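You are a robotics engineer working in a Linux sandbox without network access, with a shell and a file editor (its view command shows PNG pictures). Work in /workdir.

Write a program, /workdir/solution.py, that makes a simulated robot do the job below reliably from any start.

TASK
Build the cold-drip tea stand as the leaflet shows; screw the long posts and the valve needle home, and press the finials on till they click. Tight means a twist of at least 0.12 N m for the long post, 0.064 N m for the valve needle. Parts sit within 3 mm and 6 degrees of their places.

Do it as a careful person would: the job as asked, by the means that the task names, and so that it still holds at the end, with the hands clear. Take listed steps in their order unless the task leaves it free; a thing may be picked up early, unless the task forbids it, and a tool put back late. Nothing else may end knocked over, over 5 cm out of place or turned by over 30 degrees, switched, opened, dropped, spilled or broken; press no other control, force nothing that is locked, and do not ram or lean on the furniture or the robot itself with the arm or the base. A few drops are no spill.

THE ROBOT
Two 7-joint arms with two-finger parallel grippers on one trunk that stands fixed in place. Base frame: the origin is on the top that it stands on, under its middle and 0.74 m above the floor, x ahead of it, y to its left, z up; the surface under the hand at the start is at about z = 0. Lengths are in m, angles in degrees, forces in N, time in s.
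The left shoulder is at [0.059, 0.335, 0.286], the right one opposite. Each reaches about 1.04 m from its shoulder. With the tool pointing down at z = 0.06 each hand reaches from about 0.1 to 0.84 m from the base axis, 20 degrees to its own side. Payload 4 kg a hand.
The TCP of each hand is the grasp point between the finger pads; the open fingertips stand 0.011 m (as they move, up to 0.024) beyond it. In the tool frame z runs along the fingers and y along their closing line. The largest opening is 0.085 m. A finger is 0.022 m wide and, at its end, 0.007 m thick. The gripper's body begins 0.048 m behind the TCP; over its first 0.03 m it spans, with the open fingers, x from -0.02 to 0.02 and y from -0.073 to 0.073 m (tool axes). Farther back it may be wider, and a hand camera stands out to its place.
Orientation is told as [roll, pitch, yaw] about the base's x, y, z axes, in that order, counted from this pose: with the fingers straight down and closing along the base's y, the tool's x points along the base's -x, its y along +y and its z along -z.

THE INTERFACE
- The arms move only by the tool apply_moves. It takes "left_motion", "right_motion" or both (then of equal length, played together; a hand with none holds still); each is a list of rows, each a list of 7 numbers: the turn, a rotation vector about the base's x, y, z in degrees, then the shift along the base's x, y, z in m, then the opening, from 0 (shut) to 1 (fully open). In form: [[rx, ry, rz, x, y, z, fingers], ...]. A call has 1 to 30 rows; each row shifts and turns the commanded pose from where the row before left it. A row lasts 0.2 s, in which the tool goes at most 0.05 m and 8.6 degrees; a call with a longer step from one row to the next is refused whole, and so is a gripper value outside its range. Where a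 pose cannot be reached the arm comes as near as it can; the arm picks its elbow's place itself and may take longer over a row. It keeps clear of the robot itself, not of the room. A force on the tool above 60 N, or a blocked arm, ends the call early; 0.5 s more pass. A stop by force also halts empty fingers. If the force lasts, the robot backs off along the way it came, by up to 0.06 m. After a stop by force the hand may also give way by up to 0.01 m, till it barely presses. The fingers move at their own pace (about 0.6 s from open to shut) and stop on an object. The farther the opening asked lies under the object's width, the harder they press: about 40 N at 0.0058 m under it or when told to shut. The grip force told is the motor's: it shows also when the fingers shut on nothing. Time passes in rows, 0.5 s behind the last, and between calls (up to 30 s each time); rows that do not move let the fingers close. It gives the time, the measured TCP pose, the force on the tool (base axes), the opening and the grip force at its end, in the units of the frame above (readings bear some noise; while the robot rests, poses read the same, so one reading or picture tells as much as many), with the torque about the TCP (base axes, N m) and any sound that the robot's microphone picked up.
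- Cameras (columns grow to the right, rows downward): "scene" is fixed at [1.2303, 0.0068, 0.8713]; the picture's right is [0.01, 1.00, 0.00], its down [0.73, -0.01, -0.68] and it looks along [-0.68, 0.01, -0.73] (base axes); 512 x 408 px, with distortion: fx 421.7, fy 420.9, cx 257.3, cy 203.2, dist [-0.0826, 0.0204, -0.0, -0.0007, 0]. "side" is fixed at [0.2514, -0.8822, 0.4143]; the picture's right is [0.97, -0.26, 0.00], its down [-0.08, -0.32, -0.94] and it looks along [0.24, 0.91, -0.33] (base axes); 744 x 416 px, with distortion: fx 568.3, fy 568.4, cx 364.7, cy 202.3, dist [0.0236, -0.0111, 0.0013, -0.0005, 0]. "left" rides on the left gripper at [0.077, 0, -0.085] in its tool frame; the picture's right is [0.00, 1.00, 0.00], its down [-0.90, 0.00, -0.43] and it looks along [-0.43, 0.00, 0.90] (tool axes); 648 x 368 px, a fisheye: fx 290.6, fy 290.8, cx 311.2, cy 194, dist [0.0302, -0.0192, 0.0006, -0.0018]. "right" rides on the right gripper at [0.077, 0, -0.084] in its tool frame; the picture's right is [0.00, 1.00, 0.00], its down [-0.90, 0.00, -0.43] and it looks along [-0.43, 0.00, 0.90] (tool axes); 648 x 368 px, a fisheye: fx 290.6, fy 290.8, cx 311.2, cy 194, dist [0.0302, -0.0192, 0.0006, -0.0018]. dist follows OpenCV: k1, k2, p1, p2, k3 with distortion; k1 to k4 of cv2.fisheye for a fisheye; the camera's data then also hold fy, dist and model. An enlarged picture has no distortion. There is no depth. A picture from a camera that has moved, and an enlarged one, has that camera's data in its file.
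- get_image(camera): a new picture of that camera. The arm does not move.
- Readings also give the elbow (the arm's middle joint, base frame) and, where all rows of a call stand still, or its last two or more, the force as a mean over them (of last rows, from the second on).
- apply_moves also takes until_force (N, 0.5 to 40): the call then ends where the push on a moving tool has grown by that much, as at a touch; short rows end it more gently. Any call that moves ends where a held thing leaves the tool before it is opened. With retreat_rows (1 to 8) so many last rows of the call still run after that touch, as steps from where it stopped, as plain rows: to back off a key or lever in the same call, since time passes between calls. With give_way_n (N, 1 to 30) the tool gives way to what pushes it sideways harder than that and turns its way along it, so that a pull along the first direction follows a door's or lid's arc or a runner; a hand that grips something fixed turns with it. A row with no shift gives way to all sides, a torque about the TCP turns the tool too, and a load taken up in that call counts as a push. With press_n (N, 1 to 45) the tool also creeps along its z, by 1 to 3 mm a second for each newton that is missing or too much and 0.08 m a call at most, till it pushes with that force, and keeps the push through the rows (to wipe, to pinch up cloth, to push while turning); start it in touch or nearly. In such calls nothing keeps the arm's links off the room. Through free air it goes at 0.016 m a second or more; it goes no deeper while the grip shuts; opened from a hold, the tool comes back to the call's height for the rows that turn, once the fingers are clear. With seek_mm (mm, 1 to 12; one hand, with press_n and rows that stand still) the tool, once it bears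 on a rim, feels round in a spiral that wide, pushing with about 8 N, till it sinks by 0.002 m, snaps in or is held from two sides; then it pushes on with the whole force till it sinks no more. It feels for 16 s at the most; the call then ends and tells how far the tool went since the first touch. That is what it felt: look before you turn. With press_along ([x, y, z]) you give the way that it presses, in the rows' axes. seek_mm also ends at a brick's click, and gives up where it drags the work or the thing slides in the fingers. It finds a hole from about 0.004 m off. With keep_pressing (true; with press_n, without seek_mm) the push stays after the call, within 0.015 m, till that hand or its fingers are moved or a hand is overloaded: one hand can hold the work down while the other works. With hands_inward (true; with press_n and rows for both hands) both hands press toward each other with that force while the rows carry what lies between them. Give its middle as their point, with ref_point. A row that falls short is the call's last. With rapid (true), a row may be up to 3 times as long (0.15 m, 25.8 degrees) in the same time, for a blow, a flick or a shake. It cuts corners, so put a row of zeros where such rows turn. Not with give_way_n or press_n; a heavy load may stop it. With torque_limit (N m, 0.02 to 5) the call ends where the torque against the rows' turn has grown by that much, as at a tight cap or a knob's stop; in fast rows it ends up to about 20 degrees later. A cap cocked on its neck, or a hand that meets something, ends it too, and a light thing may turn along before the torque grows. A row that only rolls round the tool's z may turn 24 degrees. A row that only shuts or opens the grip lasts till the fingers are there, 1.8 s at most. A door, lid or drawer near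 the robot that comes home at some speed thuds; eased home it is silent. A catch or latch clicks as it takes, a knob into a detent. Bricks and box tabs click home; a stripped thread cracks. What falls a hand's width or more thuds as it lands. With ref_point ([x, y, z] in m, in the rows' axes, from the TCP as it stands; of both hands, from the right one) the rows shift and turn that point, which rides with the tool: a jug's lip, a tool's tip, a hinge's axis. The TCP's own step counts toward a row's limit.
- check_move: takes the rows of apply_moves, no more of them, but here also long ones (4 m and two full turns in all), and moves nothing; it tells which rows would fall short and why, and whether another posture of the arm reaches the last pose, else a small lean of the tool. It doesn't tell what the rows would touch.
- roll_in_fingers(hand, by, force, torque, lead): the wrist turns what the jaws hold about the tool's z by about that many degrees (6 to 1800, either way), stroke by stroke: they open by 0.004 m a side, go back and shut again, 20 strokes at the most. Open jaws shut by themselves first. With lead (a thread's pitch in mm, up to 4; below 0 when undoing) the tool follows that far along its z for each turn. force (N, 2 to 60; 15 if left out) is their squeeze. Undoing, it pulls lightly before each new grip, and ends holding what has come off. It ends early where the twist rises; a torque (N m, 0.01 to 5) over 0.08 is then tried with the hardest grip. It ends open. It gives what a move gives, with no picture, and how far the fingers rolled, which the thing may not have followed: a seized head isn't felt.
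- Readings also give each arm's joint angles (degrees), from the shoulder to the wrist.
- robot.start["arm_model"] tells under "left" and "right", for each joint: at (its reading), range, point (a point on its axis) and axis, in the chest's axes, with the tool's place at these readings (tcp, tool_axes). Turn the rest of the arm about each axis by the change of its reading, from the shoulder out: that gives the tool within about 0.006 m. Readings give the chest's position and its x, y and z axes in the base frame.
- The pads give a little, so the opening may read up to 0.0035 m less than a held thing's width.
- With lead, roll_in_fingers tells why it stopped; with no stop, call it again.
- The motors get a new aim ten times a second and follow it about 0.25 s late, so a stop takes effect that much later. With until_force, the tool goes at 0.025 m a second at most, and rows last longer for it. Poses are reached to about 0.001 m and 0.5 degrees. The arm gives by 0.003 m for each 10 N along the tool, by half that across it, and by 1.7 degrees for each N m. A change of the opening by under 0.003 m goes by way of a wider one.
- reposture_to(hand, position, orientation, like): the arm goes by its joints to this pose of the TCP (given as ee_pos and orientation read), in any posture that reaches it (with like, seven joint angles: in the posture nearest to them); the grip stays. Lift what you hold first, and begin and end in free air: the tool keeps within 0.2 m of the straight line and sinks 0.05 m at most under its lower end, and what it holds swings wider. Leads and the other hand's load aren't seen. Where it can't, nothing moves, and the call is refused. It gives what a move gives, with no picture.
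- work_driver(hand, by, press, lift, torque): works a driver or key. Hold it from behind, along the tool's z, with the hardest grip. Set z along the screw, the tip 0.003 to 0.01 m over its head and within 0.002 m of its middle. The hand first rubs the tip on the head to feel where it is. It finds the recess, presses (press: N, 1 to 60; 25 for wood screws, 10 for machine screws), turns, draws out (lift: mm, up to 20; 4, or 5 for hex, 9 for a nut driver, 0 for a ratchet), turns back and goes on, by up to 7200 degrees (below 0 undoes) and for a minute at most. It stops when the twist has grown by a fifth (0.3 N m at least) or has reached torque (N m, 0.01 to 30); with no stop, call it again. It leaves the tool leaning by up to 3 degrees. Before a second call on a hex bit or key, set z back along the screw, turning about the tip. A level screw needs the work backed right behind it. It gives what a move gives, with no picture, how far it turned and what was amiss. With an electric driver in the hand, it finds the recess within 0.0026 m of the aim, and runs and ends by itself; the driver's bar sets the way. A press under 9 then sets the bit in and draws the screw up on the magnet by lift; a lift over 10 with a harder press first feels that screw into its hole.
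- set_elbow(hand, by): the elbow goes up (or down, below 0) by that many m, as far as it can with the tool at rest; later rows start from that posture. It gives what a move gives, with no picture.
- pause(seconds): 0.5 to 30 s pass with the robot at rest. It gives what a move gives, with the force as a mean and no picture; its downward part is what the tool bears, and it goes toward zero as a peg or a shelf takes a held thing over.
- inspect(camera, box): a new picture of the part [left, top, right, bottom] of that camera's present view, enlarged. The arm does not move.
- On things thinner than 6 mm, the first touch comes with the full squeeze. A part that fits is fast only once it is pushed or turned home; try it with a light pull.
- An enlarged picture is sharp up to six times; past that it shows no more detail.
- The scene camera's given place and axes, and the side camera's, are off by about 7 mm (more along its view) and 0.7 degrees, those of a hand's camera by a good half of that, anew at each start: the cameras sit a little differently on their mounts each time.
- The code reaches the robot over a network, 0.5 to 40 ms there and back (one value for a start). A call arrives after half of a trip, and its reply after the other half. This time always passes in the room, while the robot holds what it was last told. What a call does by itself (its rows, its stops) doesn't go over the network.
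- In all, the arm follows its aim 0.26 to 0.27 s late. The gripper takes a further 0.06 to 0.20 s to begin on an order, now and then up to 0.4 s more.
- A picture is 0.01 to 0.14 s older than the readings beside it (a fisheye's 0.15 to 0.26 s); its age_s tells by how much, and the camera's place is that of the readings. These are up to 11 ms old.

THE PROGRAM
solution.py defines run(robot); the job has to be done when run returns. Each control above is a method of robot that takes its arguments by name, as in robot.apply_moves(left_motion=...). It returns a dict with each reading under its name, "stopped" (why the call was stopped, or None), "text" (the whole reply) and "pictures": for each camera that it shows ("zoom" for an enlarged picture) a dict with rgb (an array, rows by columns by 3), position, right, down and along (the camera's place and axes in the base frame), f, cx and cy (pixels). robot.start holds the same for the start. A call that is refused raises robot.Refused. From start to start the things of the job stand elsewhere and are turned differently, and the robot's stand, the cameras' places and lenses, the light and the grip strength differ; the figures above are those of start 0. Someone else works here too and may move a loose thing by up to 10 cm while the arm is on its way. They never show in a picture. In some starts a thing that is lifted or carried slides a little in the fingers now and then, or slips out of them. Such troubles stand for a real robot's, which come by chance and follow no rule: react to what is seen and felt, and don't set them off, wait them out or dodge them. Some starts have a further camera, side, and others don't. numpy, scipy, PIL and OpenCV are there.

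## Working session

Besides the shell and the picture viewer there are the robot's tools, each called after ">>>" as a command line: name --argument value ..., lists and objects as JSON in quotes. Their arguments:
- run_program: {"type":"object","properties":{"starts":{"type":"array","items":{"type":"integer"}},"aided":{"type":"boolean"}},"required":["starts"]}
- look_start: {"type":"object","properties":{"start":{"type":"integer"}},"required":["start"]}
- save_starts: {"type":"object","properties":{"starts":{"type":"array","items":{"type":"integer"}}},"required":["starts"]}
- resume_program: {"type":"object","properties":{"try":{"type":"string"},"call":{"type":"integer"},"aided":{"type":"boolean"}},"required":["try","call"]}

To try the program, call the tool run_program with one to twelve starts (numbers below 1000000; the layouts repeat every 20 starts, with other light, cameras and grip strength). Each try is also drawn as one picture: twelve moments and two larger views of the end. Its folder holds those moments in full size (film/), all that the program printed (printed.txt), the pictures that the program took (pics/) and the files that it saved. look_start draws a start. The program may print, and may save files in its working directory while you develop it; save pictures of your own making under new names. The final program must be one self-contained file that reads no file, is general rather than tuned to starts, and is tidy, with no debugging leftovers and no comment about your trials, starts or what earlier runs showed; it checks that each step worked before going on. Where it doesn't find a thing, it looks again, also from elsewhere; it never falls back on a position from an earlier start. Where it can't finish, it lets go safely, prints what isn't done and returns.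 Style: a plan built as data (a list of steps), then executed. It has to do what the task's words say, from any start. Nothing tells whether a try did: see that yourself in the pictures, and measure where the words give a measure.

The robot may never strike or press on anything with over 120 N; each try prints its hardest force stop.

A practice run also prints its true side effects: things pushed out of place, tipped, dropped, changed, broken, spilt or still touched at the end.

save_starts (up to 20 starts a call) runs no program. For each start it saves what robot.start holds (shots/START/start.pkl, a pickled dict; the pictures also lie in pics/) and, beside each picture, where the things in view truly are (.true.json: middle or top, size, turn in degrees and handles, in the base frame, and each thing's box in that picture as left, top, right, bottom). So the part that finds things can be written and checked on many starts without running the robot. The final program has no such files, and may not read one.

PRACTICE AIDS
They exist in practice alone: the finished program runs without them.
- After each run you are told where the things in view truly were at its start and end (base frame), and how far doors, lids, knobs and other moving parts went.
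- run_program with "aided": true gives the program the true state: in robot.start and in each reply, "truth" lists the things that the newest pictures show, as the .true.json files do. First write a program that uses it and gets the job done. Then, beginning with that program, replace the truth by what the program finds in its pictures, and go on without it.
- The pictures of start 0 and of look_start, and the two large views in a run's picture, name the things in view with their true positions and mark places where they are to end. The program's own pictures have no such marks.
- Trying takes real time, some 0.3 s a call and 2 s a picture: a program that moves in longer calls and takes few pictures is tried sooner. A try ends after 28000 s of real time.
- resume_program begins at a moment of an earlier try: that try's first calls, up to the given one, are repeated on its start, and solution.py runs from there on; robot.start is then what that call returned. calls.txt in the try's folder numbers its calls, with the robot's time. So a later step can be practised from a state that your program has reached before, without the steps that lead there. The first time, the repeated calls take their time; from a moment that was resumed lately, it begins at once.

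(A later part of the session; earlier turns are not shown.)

```bash
cd /workdir && cat src/m5_arm.py src/m6_ways.py
```

```text
# ---------------------------------------------------------------- arms

FELL_SHORT = "it fell short"


class Kinematics:
    """One arm's joints, to foresee how it follows a path of its tool."""

    UPPER_ARM, FOREARM, HAND = 0.42, 0.315, 0.3095
    EASY_RANGE = np.radians([(-165, 165), (-20, 115), (-110, 110), (6, 141), (-120, 120), (12, 114), (-163, 163)])

    def __init__(self, start, hand):
        model = start["arm_model"][hand]
        chest = pose(np.array(start["chest axes"]).T, start["chest position"])
        self.zero = np.radians(model["at"])
        self.points = apply(chest, model["point"])
        self.shoulder = self.points[1]
        self.axes = unit(np.array(model["axis"]) @ chest[:3, :3].T)
        self.tool = chest @ pose(Rotation.from_matrix(np.array(model["tool_axes"]).T).as_matrix(), model["tcp"])
        self.twists = np.zeros((7, 4, 4))
        self.twists[:, :3, :3] = np.cross(np.eye(3), self.axes[:, None])
        self.twists[:, :3, 3] = np.cross(self.points, self.axes)
        self.squares = self.twists @ self.twists

    def forward(self, joints):
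        """The tool's pose, and a point on and the direction of each joint's axis."""
        q = (joints - self.zero)[:, None, None]
        links = np.eye(4) + np.sin(q) * self.twists + (1 - np.cos(q)) * self.squares
        for k in range(1, 7):
            links[k] = links[k - 1] @ links[k]
        points = np.einsum("kij,kj->ki", links[:, :3, :3], self.points) + links[:, :3, 3]
        return links[6] @ self.tool, points, np.einsum("kij,kj->ki", links[:, :3, :3], self.axes)

    def step(self, joints, goal):
        """The least change of the joints towards goal, and how far off the tool was."""
        tool, points, axes = self.forward(joints)
        spin = goal[:3, :3] @ tool[:3, :3].T
        error = np.r_[goal[:3, 3] - tool[:3, 3], 0.15 * (spin - spin.T)[[2, 0, 1], [1, 2, 0]]]
        slopes = np.c_[np.cross(axes, tool[:3, 3] - points), 0.3 * axes].T
        return slopes.T @ np.linalg.solve(slopes @ slopes.T + 1e-4 * np.eye(6), error), np.linalg.norm(error)

    def trace(self, joints, path):
        """The joints at each pose of the path, or None if the arm would not get through."""
        low = np.minimum(self.EASY_RANGE[:, 0], joints - 0.02)
        high = np.maximum(self.EASY_RANGE[:, 1], joints + 0.02)
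        postures = []
        for goal in path:
            for _ in range(4):
                change, error = self.step(joints, goal)
                joints = joints + change
                if error < 0.01:
                    break
            if error > 0.01 or np.any(joints < low) or np.any(joints > high):
                return None
            postures.append(joints)
        return postures

    def bones(self, joints):
        """Points along the arm's middle line, from the upper arm to the back of the hand."""
        tool, points, _ = self.forward(joints)
        chain = [points[2], points[3], points[4], points[5], apply(tool, [0, 0, -0.2])]
        return np.concatenate([np.linspace(a, b, 4)[1:] for a, b in itertools.pairwise(chain)])

    def strain(self, tool):
        """How hard it is for the arm to hold its tool so; infinite where it cannot."""
        to_wrist = tool[:3, 3] - self.HAND * tool[:3, 2] - self.shoulder
        span = np.linalg.norm(to_wrist)
        if not 0.26 < span < 0.727:
            return np.inf
        out = to_wrist / span
        along = (self.UPPER_ARM ** 2 - self.FOREARM ** 2 + span ** 2) / (2 * span)
        elbow = along * out + np.sqrt(self.UPPER_ARM ** 2 - along ** 2) * unit(UP - out[2] * out)
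        forearm, way = unit(to_wrist - elbow), tool[:3, 2]
        bend = angle(forearm, way)
        roll = angle(way - forearm * (way @ forearm), forearm * (elbow @ forearm) - elbow)
        if not 14 < bend < 114 or roll > 115:
            return np.inf
        return span + 25 * max(span - 0.68, 0.3 - span, 0) + max(bend - 104, 28 - bend, 0) / 8 + max(roll - 60, 0) / 40


class Arm:
    """One arm with its hand and camera; aim is the pose that it was last told, tool the one it measures."""

    HOME_JOINTS = np.radians([-17, 16, 0, 72, 0, 92, 0])

    def __init__(self, robot, hand):
        self.robot, self.hand = robot, hand
        self.side = 1 if hand == "left" else -1
        self.model, self.camera, self.lens = Kinematics(robot.start, hand), Camera(), robot.start["pictures"][hand]
        self.read(robot.start)
        self.aim, self.opening = self.tool, WIDEST
        self.lens_pose = inverse(self.tool) @ camera_pose(self.lens)
        self.load = self.held = None
        self.home = self.model.forward(self.HOME_JOINTS)[0]

    def read(self, reply):
        def reading(name):
            return reply[f"{self.hand}_{name}"]

        axes = Rotation.from_euler("xyz", reading("orientation"), degrees=True).as_matrix()
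        self.tool = pose(axes, reading("ee_pos")) @ DOWN
        self.joints = np.radians(reading("joint angles"))
        self.width, self.force = reading("grip_width"), np.array(reading("force"))
        self.reply = reply
        self.snaps = getattr(self, "snaps", 0) + ("snap" in str(reply.get("heard")))

    def cloud(self):
        return tool_cloud(self.width, self.load.shape, self.held) if self.load else tool_cloud(self.opening)

    def is_home(self):
        return distance(self.aim, self.home) < MM

    def motion(self, path):
        """The rows for a path, as the argument of apply_moves or check_move."""
        opening = min(self.opening / WIDEST, 1)
        return {f"{self.hand}_motion": [np.r_[turn_between(a, b), b[:3, 3] - a[:3, 3], opening].tolist()
                                        for a, b in itertools.pairwise([self.aim, *path])]}

    def can_follow(self, path):
        """Asks the robot whether it reaches every pose of the path."""
        every = len(path) // 29 + 1
        return "fall short" not in self.robot.check_move(**self.motion([*path[every - 1:-1:every], path[-1]]))["text"]

    def follow(self, path, **options):
        """Moves through the poses, one a row; returns why the robot stopped early, or None."""
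        for first in range(0, len(path), 30):
            piece = path[first:first + 30]
            self.read(self.robot.apply_moves(**self.motion(piece), **options))
            stopped = self.reply["stopped"]
            astray = distance(self.tool, piece[-1]) > 0.006 or np.linalg.norm(turn_between(self.tool, piece[-1])) > 3
            self.aim = self.tool if stopped or astray or "press_n" in options else piece[-1]
            self.check_load()
            if stopped or (astray and "press_n" not in options):
                return stopped or FELL_SHORT
        return None

    def travel(self, path):
        """Follows a path through free air, and comes to rest."""
        stopped = self.follow([*path, path[-1]])
        if stopped == FELL_SHORT and distance(self.tool, path[-1]) < 0.025:
            stopped = self.follow(glide(self.aim, path[-1], 0.01))
        if stopped:
            raise Trouble(f"the {self.hand} arm did not get through ({stopped})")

    def creep(self, *goals, force=4.0, step=0.005):
        """Goes slowly through the goals till it feels a push; returns whether it did."""
        path = [p for a, b in itertools.pairwise([self.aim, *goals]) for p in glide(a, b, step)]
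        return bool(self.follow(path, until_force=force))

    def press(self, force, rows=5, **options):
        """Pushes straight down with that force."""
        return self.follow([self.aim] * rows, press_n=force, press_along=[0, 0, -1], **options)

    def set_opening(self, width):
        self.opening = width
        self.follow([self.aim] * 2)

    def let_go(self, width):
        self.load = None
        self.set_opening(width)

    def check_load(self):
        """Notices when the fingers have shut on nothing."""
        if self.load and self.width < GRIPS[self.load.name][0] * MM - 0.007:
            self.load.score, self.load = 0.0, None
            raise Trouble("it slipped out of the fingers")

    def screw(self, degrees, twist, pitch):
        """Turns what is between the fingers; returns how far, and whether the twist was reached."""
        self.load = None
        self.read(self.robot.roll_in_fingers(hand=self.hand, by=degrees, torque=twist, lead=pitch))
        self.aim, self.opening = self.tool, self.width
        return self.reply["fingers rolled"], "rose to the torque" in (self.reply["stopped"] or "")

    def unwind(self):
        """At home, brings the elbow and the wrist back to the middle of their ranges."""
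        if np.abs(self.joints - self.HOME_JOINTS).max() > np.radians(20):
            angles = Rotation.from_matrix((self.home @ DOWN)[:3, :3]).as_euler("xyz", degrees=True)
            self.read(self.robot.reposture_to(hand=self.hand, position=self.home[:3, 3].tolist(),
                                              orientation=angles.tolist(), like=np.degrees(self.HOME_JOINTS).tolist()))
            self.aim = self.home

    def look(self, point, radius):
        """An enlarged picture of what lies within radius of the point."""
        seen = apply(inverse(self.tool @ self.lens_pose), point)
        focal, size = self.lens["f"], np.array(self.lens["rgb"].shape[1::-1])
        half = np.clip(focal * np.arctan(radius / np.linalg.norm(seen)), 60, 200)
        centre = unit(seen[:2]) * np.radians(angle(seen, UP)) * focal + [self.lens["cx"], self.lens["cy"]]
        centre = np.clip(centre, [half, 30], size - [half, 30])
        extent = np.minimum(half, np.minimum(centre, size - centre))
        reply = self.robot.inspect(camera=self.hand, box=np.r_[centre - extent, centre + extent].tolist())
        return View(reply["pictures"]["zoom"], self.camera, self.tool, self.width)


# ---------------------------------------------------------------- ways and grasps

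STANDOFF = 0.065
CRUISE = 0.15


def cheapest(options, *surcharges):
    """Yields the options, given as (cost, option), by rising cost; surcharges are worked out only as needed."""
    heap = sorted((cost, k, 0, option) for k, (cost, option) in enumerate(options) if cost < np.inf)
    while heap:
        cost, k, stage, option = heapq.heappop(heap)
        if stage == len(surcharges):
            yield cost, option
            continue
        cost += surcharges[stage](option)
        if cost < np.inf:
            heapq.heappush(heap, (cost, k, stage + 1, option))


def column(foot, height, step=0.02):
    """Poses from height above foot down to it."""
    return [moved(foot, UP * z) for z in np.linspace(height, 0, int(height / step) + 2)]


def ways(start, goal, cruise):
    """Paths from start to goal that rise, cross over and come down, the plainest first."""
    a, b = start[:3, 3], goal[:3, 3]
    swing = unit(np.cross(start[:3, 2], goal[:3, 2])) * np.radians(angle(start[:3, 2], goal[:3, 2]))
    twist = heading(inverse(nudged(start, np.r_[0, 0, 0, swing])) @ goal)
    across, near = unit(np.cross(UP, b - a)), np.linalg.norm((b - a)[:2]) < 0.08
    levels = [0.0] * int(near) + [cruise] + [z for z in (0.24, 0.3, 0.36, 0.42, 0.48) if z > cruise + 0.02] + [0.0]
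    bends = [(0, 1, 0), (0.35, 1, 0), (0, 0.65, 0), (0.35, 0.65, 0), (0.3, 0.7, 0.15), (0.3, 0.7, -0.15)]
    for level, (first, last, aside), spin in itertools.product(levels, bends, (twist, twist - 360 * np.sign(twist))):
        vias = [(np.maximum(a + s * (b - a), [-np.inf, -np.inf, level]) + aside * across, s) for s in (first, last)]
        path, degrees = [], abs(spin) + np.degrees(np.linalg.norm(swing))
        for (p, s), (q, t) in itertools.pairwise([(a, 0), *vias, (b, 1)]):
            count = int(np.ceil(max(np.linalg.norm(q - p) / 0.04, degrees * (t - s) / 8) - 1e-6))
            for share in np.linspace(0, 1, count + 1)[bool(not path):] if count else ():
                done = s + share * (t - s)
                path.append(nudged(start @ turn("z", spin * done), np.r_[p + share * (q - p) - a, swing * done]))
        yield spin, path or [goal]


class Room:
    """The things that an arm has to keep clear of."""

    FAR = 0.02

    def __init__(self, things):
        self.things = things
        corners = [apply(thing.pose, thing.shape.hull) for thing in things]
        self.low = np.array([c.min(0) - t.margin for c, t in zip(corners, things)]) - 1.5 * self.FAR
        self.high = np.array([c.max(0) + t.margin for c, t in zip(corners, things)]) + 1.5 * self.FAR

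    def gaps(self, points, radii, extra=0.0):
        """For each thing near the balls: how much room is left between them and it."""
        points, radii = points.reshape(-1, 3), np.broadcast_to(radii, points.shape[:-1]).ravel()
        low, high = self.low - extra, self.high + extra
        for k in np.flatnonzero(np.all((low < points.max(0)) & (high > points.min(0)), 1)):
            thing, near = self.things[k], np.flatnonzero(points[:, 2] < high[k, 2])
            near = near[np.all((points[near] > low[k]) & (points[near] < high[k]), 1)]
            if len(near):
                yield np.min(thing.shape.gap(apply(inverse(thing.pose), points[near])) - radii[near]) - thing.margin

    def clearance(self, poses, cloud):
        return list(self.gaps(np.array([apply(p, cloud[:, :3]) for p in poses]), cloud[:, 3]))

    def crowding(self, poses, cloud):
        """A cost that grows as the cloud, at these poses, comes near to things; infinite if it meets one."""
        gaps = np.array(self.clearance(poses, cloud))
        return np.inf if np.any(gaps < 0) else np.sum(np.maximum(1 - gaps / 0.015, 0) ** 2)

    def route(self, model, joints, start, goal, cloud, then=(), accept=None):
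        """A free path to goal from which the arm can go on through the poses then, and its last joints."""
        cruise = CRUISE - min(np.min(cloud[:, :3] @ p[2, :3]) for p in (start, goal))
        ends = [min(self.clearance([p], cloud), default=self.FAR) - 2 * MM for p in (start, goal)]
        stuck = {}
        for spin, path in ways(start, goal, cruise):
            if stuck.get(spin, 0) > 7:
                continue
            postures = model.trace(joints, [*path, *then])
            if postures is None:
                stuck[spin] = stuck.get(spin, 0) + 1
            elif self.passes(model, [start, *path], postures, cloud, ends) and (not accept or accept([*path, *then])):
                return path, postures[-1]
        return None

    def passes(self, model, path, postures, cloud, ends):
        """Whether hand and arm keep a safe gap all along; near the ends the gap there is enough."""
        points = np.array([apply(p, cloud[:, :3]) for p in path])
        points = np.concatenate([points, (points[1:] + points[:-1]) / 2])
        safe = 0.015
        for end, gap in zip((points[0], points[len(path) - 1]), ends):
            safe = np.minimum(safe, gap + 0.2 * np.linalg.norm(points - end, axis=2))
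        bones = np.array([model.bones(joints) for joints in postures[::2] + postures[-1:]])
        return (all(gap > 0 for gap in self.gaps(points, cloud[:, 3] + safe))
                and all(gap > 0 for gap in self.gaps(bones, 0.055, extra=0.04)))


@dataclass
class Grasp:
    """A way to take a part: its pose (spun to suit), its pose in the tool's frame, and the fingers' opening."""
    place: np.ndarray
    held: np.ndarray
    opening: float
    tilt: float

    @property
    def tool(self):
        return self.place @ inverse(self.held)


def pad_places(part, tilt, up):
    """For a hand that leans by tilt from the part's axis: its axes, the places of its TCP that hold, and how well.

    up is the direction in the part's frame that points up as it is put down.
    """
    width, low, high, lowest = np.array(GRIPS[part.name]) * MM
    tip, axes = fingertip(width), (turn("y", tilt) @ DOWN)[:3, :3]
    tcp = np.insert(cells((-0.012, low - 0.02), (0.0121, high + 0.03), 0.0005).reshape(-1, 2)[::3], 1, 0, 1)
    tcp -= (tip - 0.008) * axes[:, 2]
    on_pad = (UP * np.linspace(low, high, 24)[:, None] - tcp[:, None]) @ axes
    touching = (np.abs(on_pad[..., 0]) < PAD_HALF_WIDTH - 2 * MM) & (np.abs(on_pad[..., 2] - tip + 0.016) < 0.016)
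    contact, share = touching.mean(1) * (high - low), touching / (touching.sum(1, keepdims=True) + 1e-6)
    floor = lowest if up[2] > 0.9 else np.min(part.shape.hull @ up) + 2 * MM
    fits = ((contact > min(4 * MM, 0.6 * (high - low)))
            & (np.min(part.shape.hull @ axes[:, 2]) - tcp @ axes[:, 2] > -PALM)
            & (tcp @ up + np.min(finger_ends(width) @ axes.T @ up) > floor))
    merit = (np.minimum(contact / min(0.028, high - low), 1)
             - np.sum(share * (25 * np.abs(on_pad[..., 0]) + 0.3 * (on_pad[..., 2] > tip - 3 * MM)), 1))
    return pose(axes), tcp[fits], merit[fits]


def grasps(part, tilts, up, table):
    """Yields (cost, Grasp) for hands that lean by the tilts from the part's axis, from all sides."""
    width, low, high, _ = np.array(GRIPS[part.name]) * MM
    spins = range(0, 360, 180 if part.name == "shelf" else 15)
    ends = (1, -1) if high - low > 0.05 and part.tilt > 30 else (1,)
    for tilt in tilts:
        axes, tcp, merit = pad_places(part, tilt, up)
        for spin, spare in itertools.product(spins, (0.018, 0.01)):
            place, opening = part.pose @ turn("z", spin), min(width + spare, WIDEST)
            tool = place @ axes
            lean = angle(tool[:3, 2], -UP)
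            if lean > 58 or not len(tcp):
                continue
            tips = np.concatenate([finger_ends(width), finger_ends(opening)]) @ tool[:3, :3].T
            tips = apply(place, tcp)[:, None] + tips
            clear = np.all(tips[..., 2] > MAT_TOP * (table.inset(tips[..., :2]) > -3 * MM) + 1.5 * MM, 1)
            for end in ends if clear.any() else ():
                best = np.where(clear, merit + end * tcp[:, 2], -np.inf).argmax()
                cost = (lean + abs(tilt)) / 35 + 2 * (1 - merit[best]) + 2 * abs(tool[2, 1])
                yield (cost + 0.7 * (spare < 0.015) + 0.5 * (end < 0),
                       Grasp(place, inverse(moved(axes, tcp[best])), opening, tilt))


def viewpoints(arm, target, reach, azimuth):
    """Yields (cost, tool pose) from which the hand's camera sees the target from about that far and that side."""
    outward = unit((target - arm.model.shoulder) * [1, 1, 0])
    for lean, spin, extra in itertools.product((0, 15, -15, 30, 45), (0, 25, -25, 50, -50), (0, 0.06, 0.15)):
        axes = turn(np.cross(outward, UP), lean) @ turn("z", azimuth + spin) @ DOWN
        tool = shift(*target) @ axes @ shift(-0.04, 0, 0.085 - reach - extra)
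        yield abs(lean) / 20 + abs(spin) / 30 + extra * 12 + arm.model.strain(tool), tool
```

```bash
cd /workdir && cat src/m7_cell.py; cat dev/harness.py
```

```text
# ---------------------------------------------------------------- the work place

SURE = 0.38
SEARCH_ORDER = ("plinth", "shelf", "dripper", "spreader", "needle", "coaster", "long post", "beaker", "lid",
                "short post", "strainer", "tank", "finial")


class Bench:
    """What is known of the work place, and how the arms get about in it and look at it."""

    def __init__(self, robot):
        self.arms = [Arm(robot, hand) for hand in HANDS]
        self.table = self.leaflet = None
        self.loose, self.built = [], []
        self.fixtures = [Thing("mast", np.eye(4)),
                         *(Thing("pillar", shift(*arm.model.shoulder[:2])) for arm in self.arms)]

    def things(self):
        """All that stands on the table."""
        carried = [arm.load for arm in self.arms]
        return [t for t in (self.leaflet, *self.loose, *self.built, *self.fixtures) if t and t not in carried]

    def room(self, arm, without=None, others_home=True):
        """What the arm has to keep clear of."""
        things = [t for t in self.things() if t is not without] + (self.table.things if self.table else [])
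        for other in self.arms:
            if other is not arm:
                joints = other.HOME_JOINTS if others_home else other.joints
                hand = apply(other.model.forward(joints)[0], thinned(hand_cloud(85)[:, :3], 0.07))
                things += [Thing("joint", shift(*p), margin=0.01) for p in (*other.model.bones(joints), *hand)]
        return Room(things)

    def move(self, arm, goal, then=()):
        """Takes the arm to goal by a free way, if there is one from which it can go on through the poses then."""
        route = self.room(arm, others_home=False).route(arm.model, arm.joints, arm.aim, goal, arm.cloud(), then,
                                                        arm.can_follow)
        if route:
            arm.travel(route[0])
        return bool(route)

    def park(self, arm):
        """Takes the arm home, where it is clear of the work."""
        goals = [arm.home @ turn("z", spin) for spin in (0, 90, -90, 180)]
        if not arm.is_home() and not any(self.move(arm, goal) for goal in goals):
            arm.creep(moved(arm.aim, UP * 0.05))
            if not any(self.move(arm, goal) for goal in goals):
                raise Trouble(f"the {arm.hand} arm finds no way home")
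        arm.unwind()

    def make_way_for(self, arm):
        for other in self.arms:
            if other is not arm:
                self.park(other)

    def view(self, arm, target, radius, reach, azimuth):
        """A picture of the target from about that far and that side, or None if the arm cannot get there."""
        self.make_way_for(arm)
        room, cloud = self.room(arm), arm.cloud() + [0, 0, 0, 0.015]
        options = cheapest(viewpoints(arm, target, reach, azimuth), lambda tool: room.crowding([tool], cloud))
        for _, tool in itertools.islice(options, 12):
            if self.move(arm, tool):
                return arm.look(target, radius)
        return None

    def overview(self, round_):
        """Pictures of the whole work area, taken from other places in each round."""
        views = []
        for arm in self.arms:
            if arm.opening < WIDEST:
                arm.set_opening(WIDEST)
            azimuth, y = ((180, 0.18), (20, 0.12), (100, 0.26))[round_ % 3]
            views += [self.view(arm, np.array([x, y * arm.side, 0]), 1.0, 0.445, azimuth * arm.side)
                      for x in (0.2, 0.46, 0.72)]
        return [view for view in views if view]

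    def get_bearings(self):
        """Finds the mat, the leaflet and the plinth, calibrates both hands' cameras on it, and finds the parts."""
        for arm in self.arms:
            arm.travel(glide(arm.aim, moved(arm.aim, UP * max(0.37 - arm.aim[2, 3], 0))))
        views = []
        for round_ in range(3):
            views += self.overview(round_)
            for arm in self.arms:
                arm.camera.mat_colour = mat_colour([view for view in views if view.camera is arm.camera])
            self.table, self.leaflet = Table(views), find_leaflet(views)
            place, score = self.search(views, *WORK_AREA, step=0.006).find("plinth", reach=0.02)
            if self.leaflet and score > 0.15 and all(self.calibrate_on(arm, place) for arm in self.arms):
                break
        else:
            raise Trouble("the plinth or the leaflet is not to be seen")
        self.table, self.leaflet = Table(views), find_leaflet(views) or self.leaflet
        self.take_stock([step.part for step in PLAN], views)
        for thing in self.loose:
            if thing.name == "needle" and thing.tilt < 15:
                self.fixtures.append(Thing("holder", standing(thing.pose[:3, 3])))

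    def calibrate_on(self, arm, plinth):
        """Learns how the arm's camera sits on its mount, from views of the plinth."""
        first = heading(arm.home @ DOWN)
        views = [self.view(arm, plinth[:3, 3], 0.14, reach, first + spin)
                 for reach, spin in ((0.4, -90), (0.29, 0), (0.31, 90))]
        views = [view for view in views if view]
        for view in views[:1]:
            plinth = best_shift(SHAPES["plinth"], [view], plinth, np.eye(3), 0.02)
        return len(views) > 1 and calibrate(arm.camera, views, plinth)[1] > 0.45

    def search(self, views, low, high, step=0.004, known=()):
        """A search of that region, which leaves out the leaflet, the stand and the known things."""
        search = Search(views, self.table, low, high, step, [(t.shape, t.pose) for t in self.built])
        for thing in (self.leaflet, *self.built, *known):
            if thing:
                search.claim(thing.shape, thing.pose)
        return search

    def take_stock(self, names, views=()):
        """Finds all loose parts anew, looking from more and more places till the first of the names is seen."""
        views = list(views) or self.overview(0)
        for round_ in range(1, 4):
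            search, found = self.search(views, *WORK_AREA), []
            for name in sorted(names, key=SEARCH_ORDER.index):
                place, score = search.find(name)
                if score > 0.5 * SURE:
                    found.append(Thing(name, place, score=score))
                    search.claim(SHAPES[name], place)
            self.loose = found
            sure = [thing.name for thing in found if thing.score > SURE]
            if len(sure) == len(names) or (round_ > 1 and names[0] in sure) or round_ == 3:
                return
            views += self.overview(round_)

    def screens(self, thing):
        """The things that may hide some of this one."""
        return [(t.shape, t.pose) for t in self.things()
                if t is not thing and t.name in GRIPS and np.linalg.norm(t.middle - thing.middle) < 0.2]

    def study(self, arm, part):
        """Looks at a part closely from three sides to tell how it lies; returns whether it is there."""
        first = heading(arm.aim @ DOWN)
        views = [self.view(arm, part.middle, part.shape.reach + 0.04, 0.2, first + spin) for spin in (0, 70, 140)]
        others = [thing for thing in self.loose if thing is not part and thing.score > SURE]
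        search = self.search([v for v in views if v], part.middle[:2] - 0.04, part.middle[:2] + 0.04, 0.002, others)
        place, part.score = search.find(part.name, count=12, reach=0.008)
        if part.score > SURE:
            part.pose, part.studied = place, True
        return part.score > SURE

    def confirm(self, arm, part):
        """Measures a part's place from just above it; returns whether it is there."""
        view, screens = arm.look(part.middle, part.shape.reach + 0.02), self.screens(part)
        give = 0 if part.tilt < 1 else 3
        place = best_shift(part.shape, [view], part.pose, np.eye(3), 0.008, screens)
        place, quality = fit_pose(part.shape, [view], place, [2, 2, 0.3, give, give, 2], screens=screens,
                                  spreads=(2, 1.5, 1, 0.6, 0.4))
        part.score = quality * np.sqrt(colour_fit(part.shape, [view], place))
        if part.score > SURE:
            part.pose = place
        return part.score > SURE

    def free_spots(self, part, lie, suits=lambda place: True):
        """Some places on the bare mat where the part could be set down with the axes lie: (cost, pose)."""
        lie = settled(part.shape, lie @ shift(*-part.shape.middle), MAT_TOP)
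        room = Room([thing for thing in self.things() if thing is not part])
        body = apply(lie, part.shape.hull)
        cloud = np.c_[body, np.full(len(body), 0.008 if part.name == "plinth" else 0.018)]
        rim = cv2.convexHull(np.float32(body[:, :2]))
        under = cells(body.min(0)[:2] - 0.004, body.max(0)[:2] + 0.004, 0.003).reshape(-1, 2)
        under = at_height(under[[cv2.pointPolygonTest(rim, tuple(p), True) > -0.004 for p in under]], MAT_TOP + MM)

        def blocked(place):
            points = apply(place, under)
            own = part.shape.gap(apply(inverse(part.pose), points)) < 0.012
            return np.inf if not np.all(self.table.is_bare(points[:, :2]) | own) or not suits(place @ lie) else 0

        spots = cells(*WORK_AREA, 0.015).reshape(-1, 2)
        spots = spots[self.table.inset(spots) > 0.02]
        yaws = (0,) if lie[2, 2] > 0.9 and part.name not in ("plinth", "shelf") else range(0, 180, 15)
        options = [(8 * np.linalg.norm(spot - [0.42, 0.0]), standing([*spot, 0], yaw)) for spot in spots for yaw in yaws]
        found = []
        for cost, place in cheapest(options, blocked, lambda place: 2 * room.crowding([place], cloud)):
            if all(distance(place, other) > 0.04 or angle(place[:3, 0], other[:3, 0]) > 25 for _, other in found):
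                found.append((cost, place))
                if len(found) == 6:
                    break
        return [(cost, place @ lie) for cost, place in found]


import pickle, time, traceback, resource, builtins
np.set_printoptions(precision=4, suppress=True, linewidth=200)
LOG = open("log.txt", "w", buffering=1)
TEXT = open("texts.txt", "w", buffering=1)
STATE = dict(clock=0.0, truth=[], n=0, depth=0)
def log(*a):
    print(f"[{STATE['n']:4d} {STATE['clock']:6.1f}]" + "  " * STATE["depth"], *a, file=LOG)
def say(*a):
    builtins.print(f"[{STATE['n']}]", *a); log("SAY", *a)
    STATE["said"] = STATE.get("said", 0) + 1
    if STATE["said"] > int(CFG.get("TROUBLES", 99)): raise RuntimeError("enough trouble")
def P(p):
    if p is None: return "None"
    return f"({p[0,3]*1000:.1f},{p[1,3]*1000:.1f},{p[2,3]*1000:.1f} z=({p[0,2]:.3f},{p[1,2]:.3f},{p[2,2]:.3f}) h{heading(p):.1f})"
def brief(x):
    if isinstance(x, Arm): return x.hand
    if isinstance(x, Thing): return f"{x.name}{P(x.pose)}s{x.score:.2f}"
    if isinstance(x, Step): return f"{x.part}@{x.x},{x.z}"
    if isinstance(x, Grasp): return f"Grasp(t{x.tilt} o{x.opening*1000:.0f} held{P(x.held)})"
    if isinstance(x, View): return f"view{getattr(x,'n','?')}"
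    if isinstance(x, np.ndarray): return P(x) if x.shape == (4, 4) else str(x.round(4)) if x.size < 8 else "array"
    if isinstance(x, (list, tuple)): return "[" + ",".join(brief(y) for y in x) + "]" if len(x) < 5 else f"list{len(x)}"
    if isinstance(x, float): return f"{x:.3f}"
    if callable(x) or isinstance(x, (Shape, Camera, Room)): return "."
    return str(x)[:60]
class Logged:
    def __init__(s, robot):
        s._r = robot; s.start = robot.start; s.Refused = robot.Refused
    def __getattr__(s, name):
        f = getattr(s._r, name)
        def call(**kw):
            try: r = f(**kw)
            except Exception as e:
                STATE["n"] = s._r._n - 1; log("!!", name, repr(e)[:300]); raise
            STATE["n"] = s._r._n - 1; STATE["clock"] = r.get("clock", STATE["clock"])
            if r.get("truth"): STATE["truth"] = r["truth"]
            if name == "check_move":
                if "fall short" in r["text"]: log("check_move:", r["text"][:300].replace("\n", " | "))
                return r
            if name == "inspect": return r
            if STATE["clock"] > float(CFG.get("CLOCK", 1e9)): raise RuntimeError("out of time")
            if r["stopped"] or "press_n" in kw: print(STATE["n"], r["text"], "\n", file=TEXT)
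            hands = [kw["hand"]] if "hand" in kw else [h for h in HANDS if h + "_motion" in kw]
            opts = {k: (round(v, 3) if isinstance(v, float) else v) for k, v in kw.items() if "motion" not in k and k not in ("hand", "position", "orientation", "like", "press_along")}
            for h in hands:
                rows = np.array(kw.get(h + "_motion", [[0] * 7]))
                log(f"{name[:5]} {h[0].upper()} n{len(rows)} d{(rows[:,3:6].sum(0)*1000).round(1)}", opts or "", "->", (np.array(r[h + "_ee_pos"]) * 1000).round(1), np.array(r[h + "_orientation"]).round(1),
                    f"w{r[h+'_grip_width']*1000:.1f} g{r[h+'_gripper_force']:.0f} F{np.array(r[h+'_force']).round(1)} Tz{r[h+'_torque'][2]:.2f}", "STOP " + r["stopped"] if r["stopped"] else "")
            known = ("left joints allow", "right joints allow", "clock", "left_", "right_", "chest", "stopped", "pictures", "truth", "text")
            extra = {k: v for k, v in r.items() if not k.startswith(known)}
            lines = [l for l in r["text"].split("\n") if l.strip() and not l.startswith(known)]
            if extra or lines: log("    extra", extra, lines)
            return r
        return call
def traced(cls, name, after=None, enter=False):
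    f = getattr(cls, name) if isinstance(cls, type) else cls[name]
    def g(*a, **kw):
        args = " ".join(brief(x) for x in (a[1:] if isinstance(cls, type) else a))
        if enter: log(">", name, args)
        t = time.process_time(); STATE["depth"] += 1
        try: r = f(*a, **kw)
        except Trouble as e:
            STATE["depth"] -= 1; log("<", name, "TROUBLE", e); raise
        STATE["depth"] -= 1
        log("<", name, "" if enter else args, "=", brief(r), f"cpu{time.process_time()-t:.1f}")
        if after: after(r, *a)
        return r
    setattr(cls, name, g) if isinstance(cls, type) else cls.__setitem__(name, g)
VIEWS = open("views.pkl", "wb")
_look = Arm.look
def look(s, point, radius):
    v = _look(s, point, radius); v.n = STATE["n"]
    pickle.dump(dict(n=v.n, hand=s.hand, tool=s.tool, width=s.width, mount=s.camera.mount, mat=s.camera.mat_colour, given=v.given, f=v.focal, c=v.centre,
                     load=s.load and s.load.name, held=s.held, truth=STATE["truth"], things=[(t.name, t.pose) for t in BUILDER[0].things() if t.name in SHAPES],
                     built=len(BUILDER[0].built)), VIEWS); VIEWS.flush()
    log("look", s.hand, (np.array(point) * 1000).round(), f"r{radius*1000:.0f} dist{np.linalg.norm(v.eye-point)*1000:.0f} f{v.focal:.0f}")
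    return v
Arm.look = look
def near_truth(point, reach=0.03):
    T = STATE["truth"]; T = T["things"] if isinstance(T, dict) else T
    for t in T:
        d = np.array(t["centre"]) - point
        if np.linalg.norm(d) < reach: log("      truth", t["name"], (d * 1000).round(1), "yaw", t.get("yaw"), "tilt", t.get("tilt"), "z", t.get("foot_top_z"))
def stock(r, b, *a):
    for t in b.loose: log("   ", brief(t), f"tilt{t.tilt:.0f}")
BUILDER = []
for _n in ("get_bearings", "study", "fetch", "pick", "insert", "screw_home", "reposition", "set_down", "carry_out", "park", "finish", "lay_plinth"):
    if _n == "park": continue
    if hasattr(Builder, _n): traced(Builder, _n, enter=True)
traced(Builder, "take_stock", stock, enter=True)
traced(Builder, "confirm", lambda r, b, arm, part: near_truth(part.middle))
traced(Builder, "measure_load", lambda r, b, arm, *a: (log("      held", P(arm.held)), near_truth(apply(arm.tool @ arm.held, arm.load.shape.middle))))
traced(Builder, "check_fit", lambda r, b, arm, step, part: near_truth(apply(b.built[0].pose @ step.seat, part.shape.middle), 0.012))
for _n in ("choose_grasp", "measure_stand", "measure_seat", "calibrate_on", "carry"):
    traced(Builder, _n)
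traced(globals(), "calibrate")
_fit_pose = fit_pose
def fit_pose(shape, views, start, *a, **kw):
    r = _fit_pose(shape, views, start, *a, **kw)
    if sys._getframe(1).f_code.co_name != "refine":
        who = sys._getframe(1).f_code.co_name; who = sys._getframe(2).f_code.co_name if who == "fit_built" else who
        log("fit", who, f"q{r[1]:.2f} d", ((r[0] - start)[:3, 3] * 1000).round(1), "rot", turn_between(start, r[0]).round(1))
    return r
import sys
class Saver(pickle.Pickler):
    def persistent_id(s, o):
        if isinstance(o, Logged): return ("robot",)
        if isinstance(o, type) and globals().get(o.__name__) is o and o.__module__ == Builder.__module__: return ("class", o.__name__)
        if isinstance(o, Shape):
            for k, v in SHAPES.items():
                if v is o: return ("shape", k)
class Loader(pickle.Unpickler):
    def persistent_load(s, i):
        return s.robot if i[0] == "robot" else globals()[i[1]] if i[0] == "class" else SHAPES[i[1]]
_carry_out = Builder.carry_out
def carry_out(s, step):
    k = PLAN.index(step)
    if k < len(s.done): return True
    if k >= int(CFG.get("STOP", 99)): return False
    ok = _carry_out(s, step)
    if ok:
        replies = [a.reply for a in s.arms]
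        for a in s.arms: a.reply = None
        with open(f"ck{k+1:02d}_{STATE['n']}.pkl", "wb") as f: Saver(f).dump(s.__dict__)
        for a, r in zip(s.arms, replies): a.reply = r
    return ok
Builder.carry_out = carry_out
_init = Builder.__init__
def init(s, robot):
    BUILDER.append(s)
    if "RESUME" in CFG:
        L = Loader(open("/workdir/" + CFG["RESUME"], "rb")); L.robot = robot; s.__dict__.update(L.load()); s.done = PLAN[:len(s.done)]
        if "after_resume" in globals(): after_resume(s, robot)
    else: _init(s, robot)
Builder.__init__ = init
_run = run
def run(robot):
    global print
    print = lambda *a, **kw: builtins.print(*a, **kw) if "file" in kw else say(*a)
    t = time.process_time()
    try: _run(Logged(robot))
    except Exception:
        log(traceback.format_exc()); builtins.print(traceback.format_exc()[-900:])
    builtins.print(f"clock {STATE['clock']:.0f} calls {STATE['n']} cpu {time.process_time()-t:.0f} mem {resource.getrusage(0).ru_maxrss//1024}")
```

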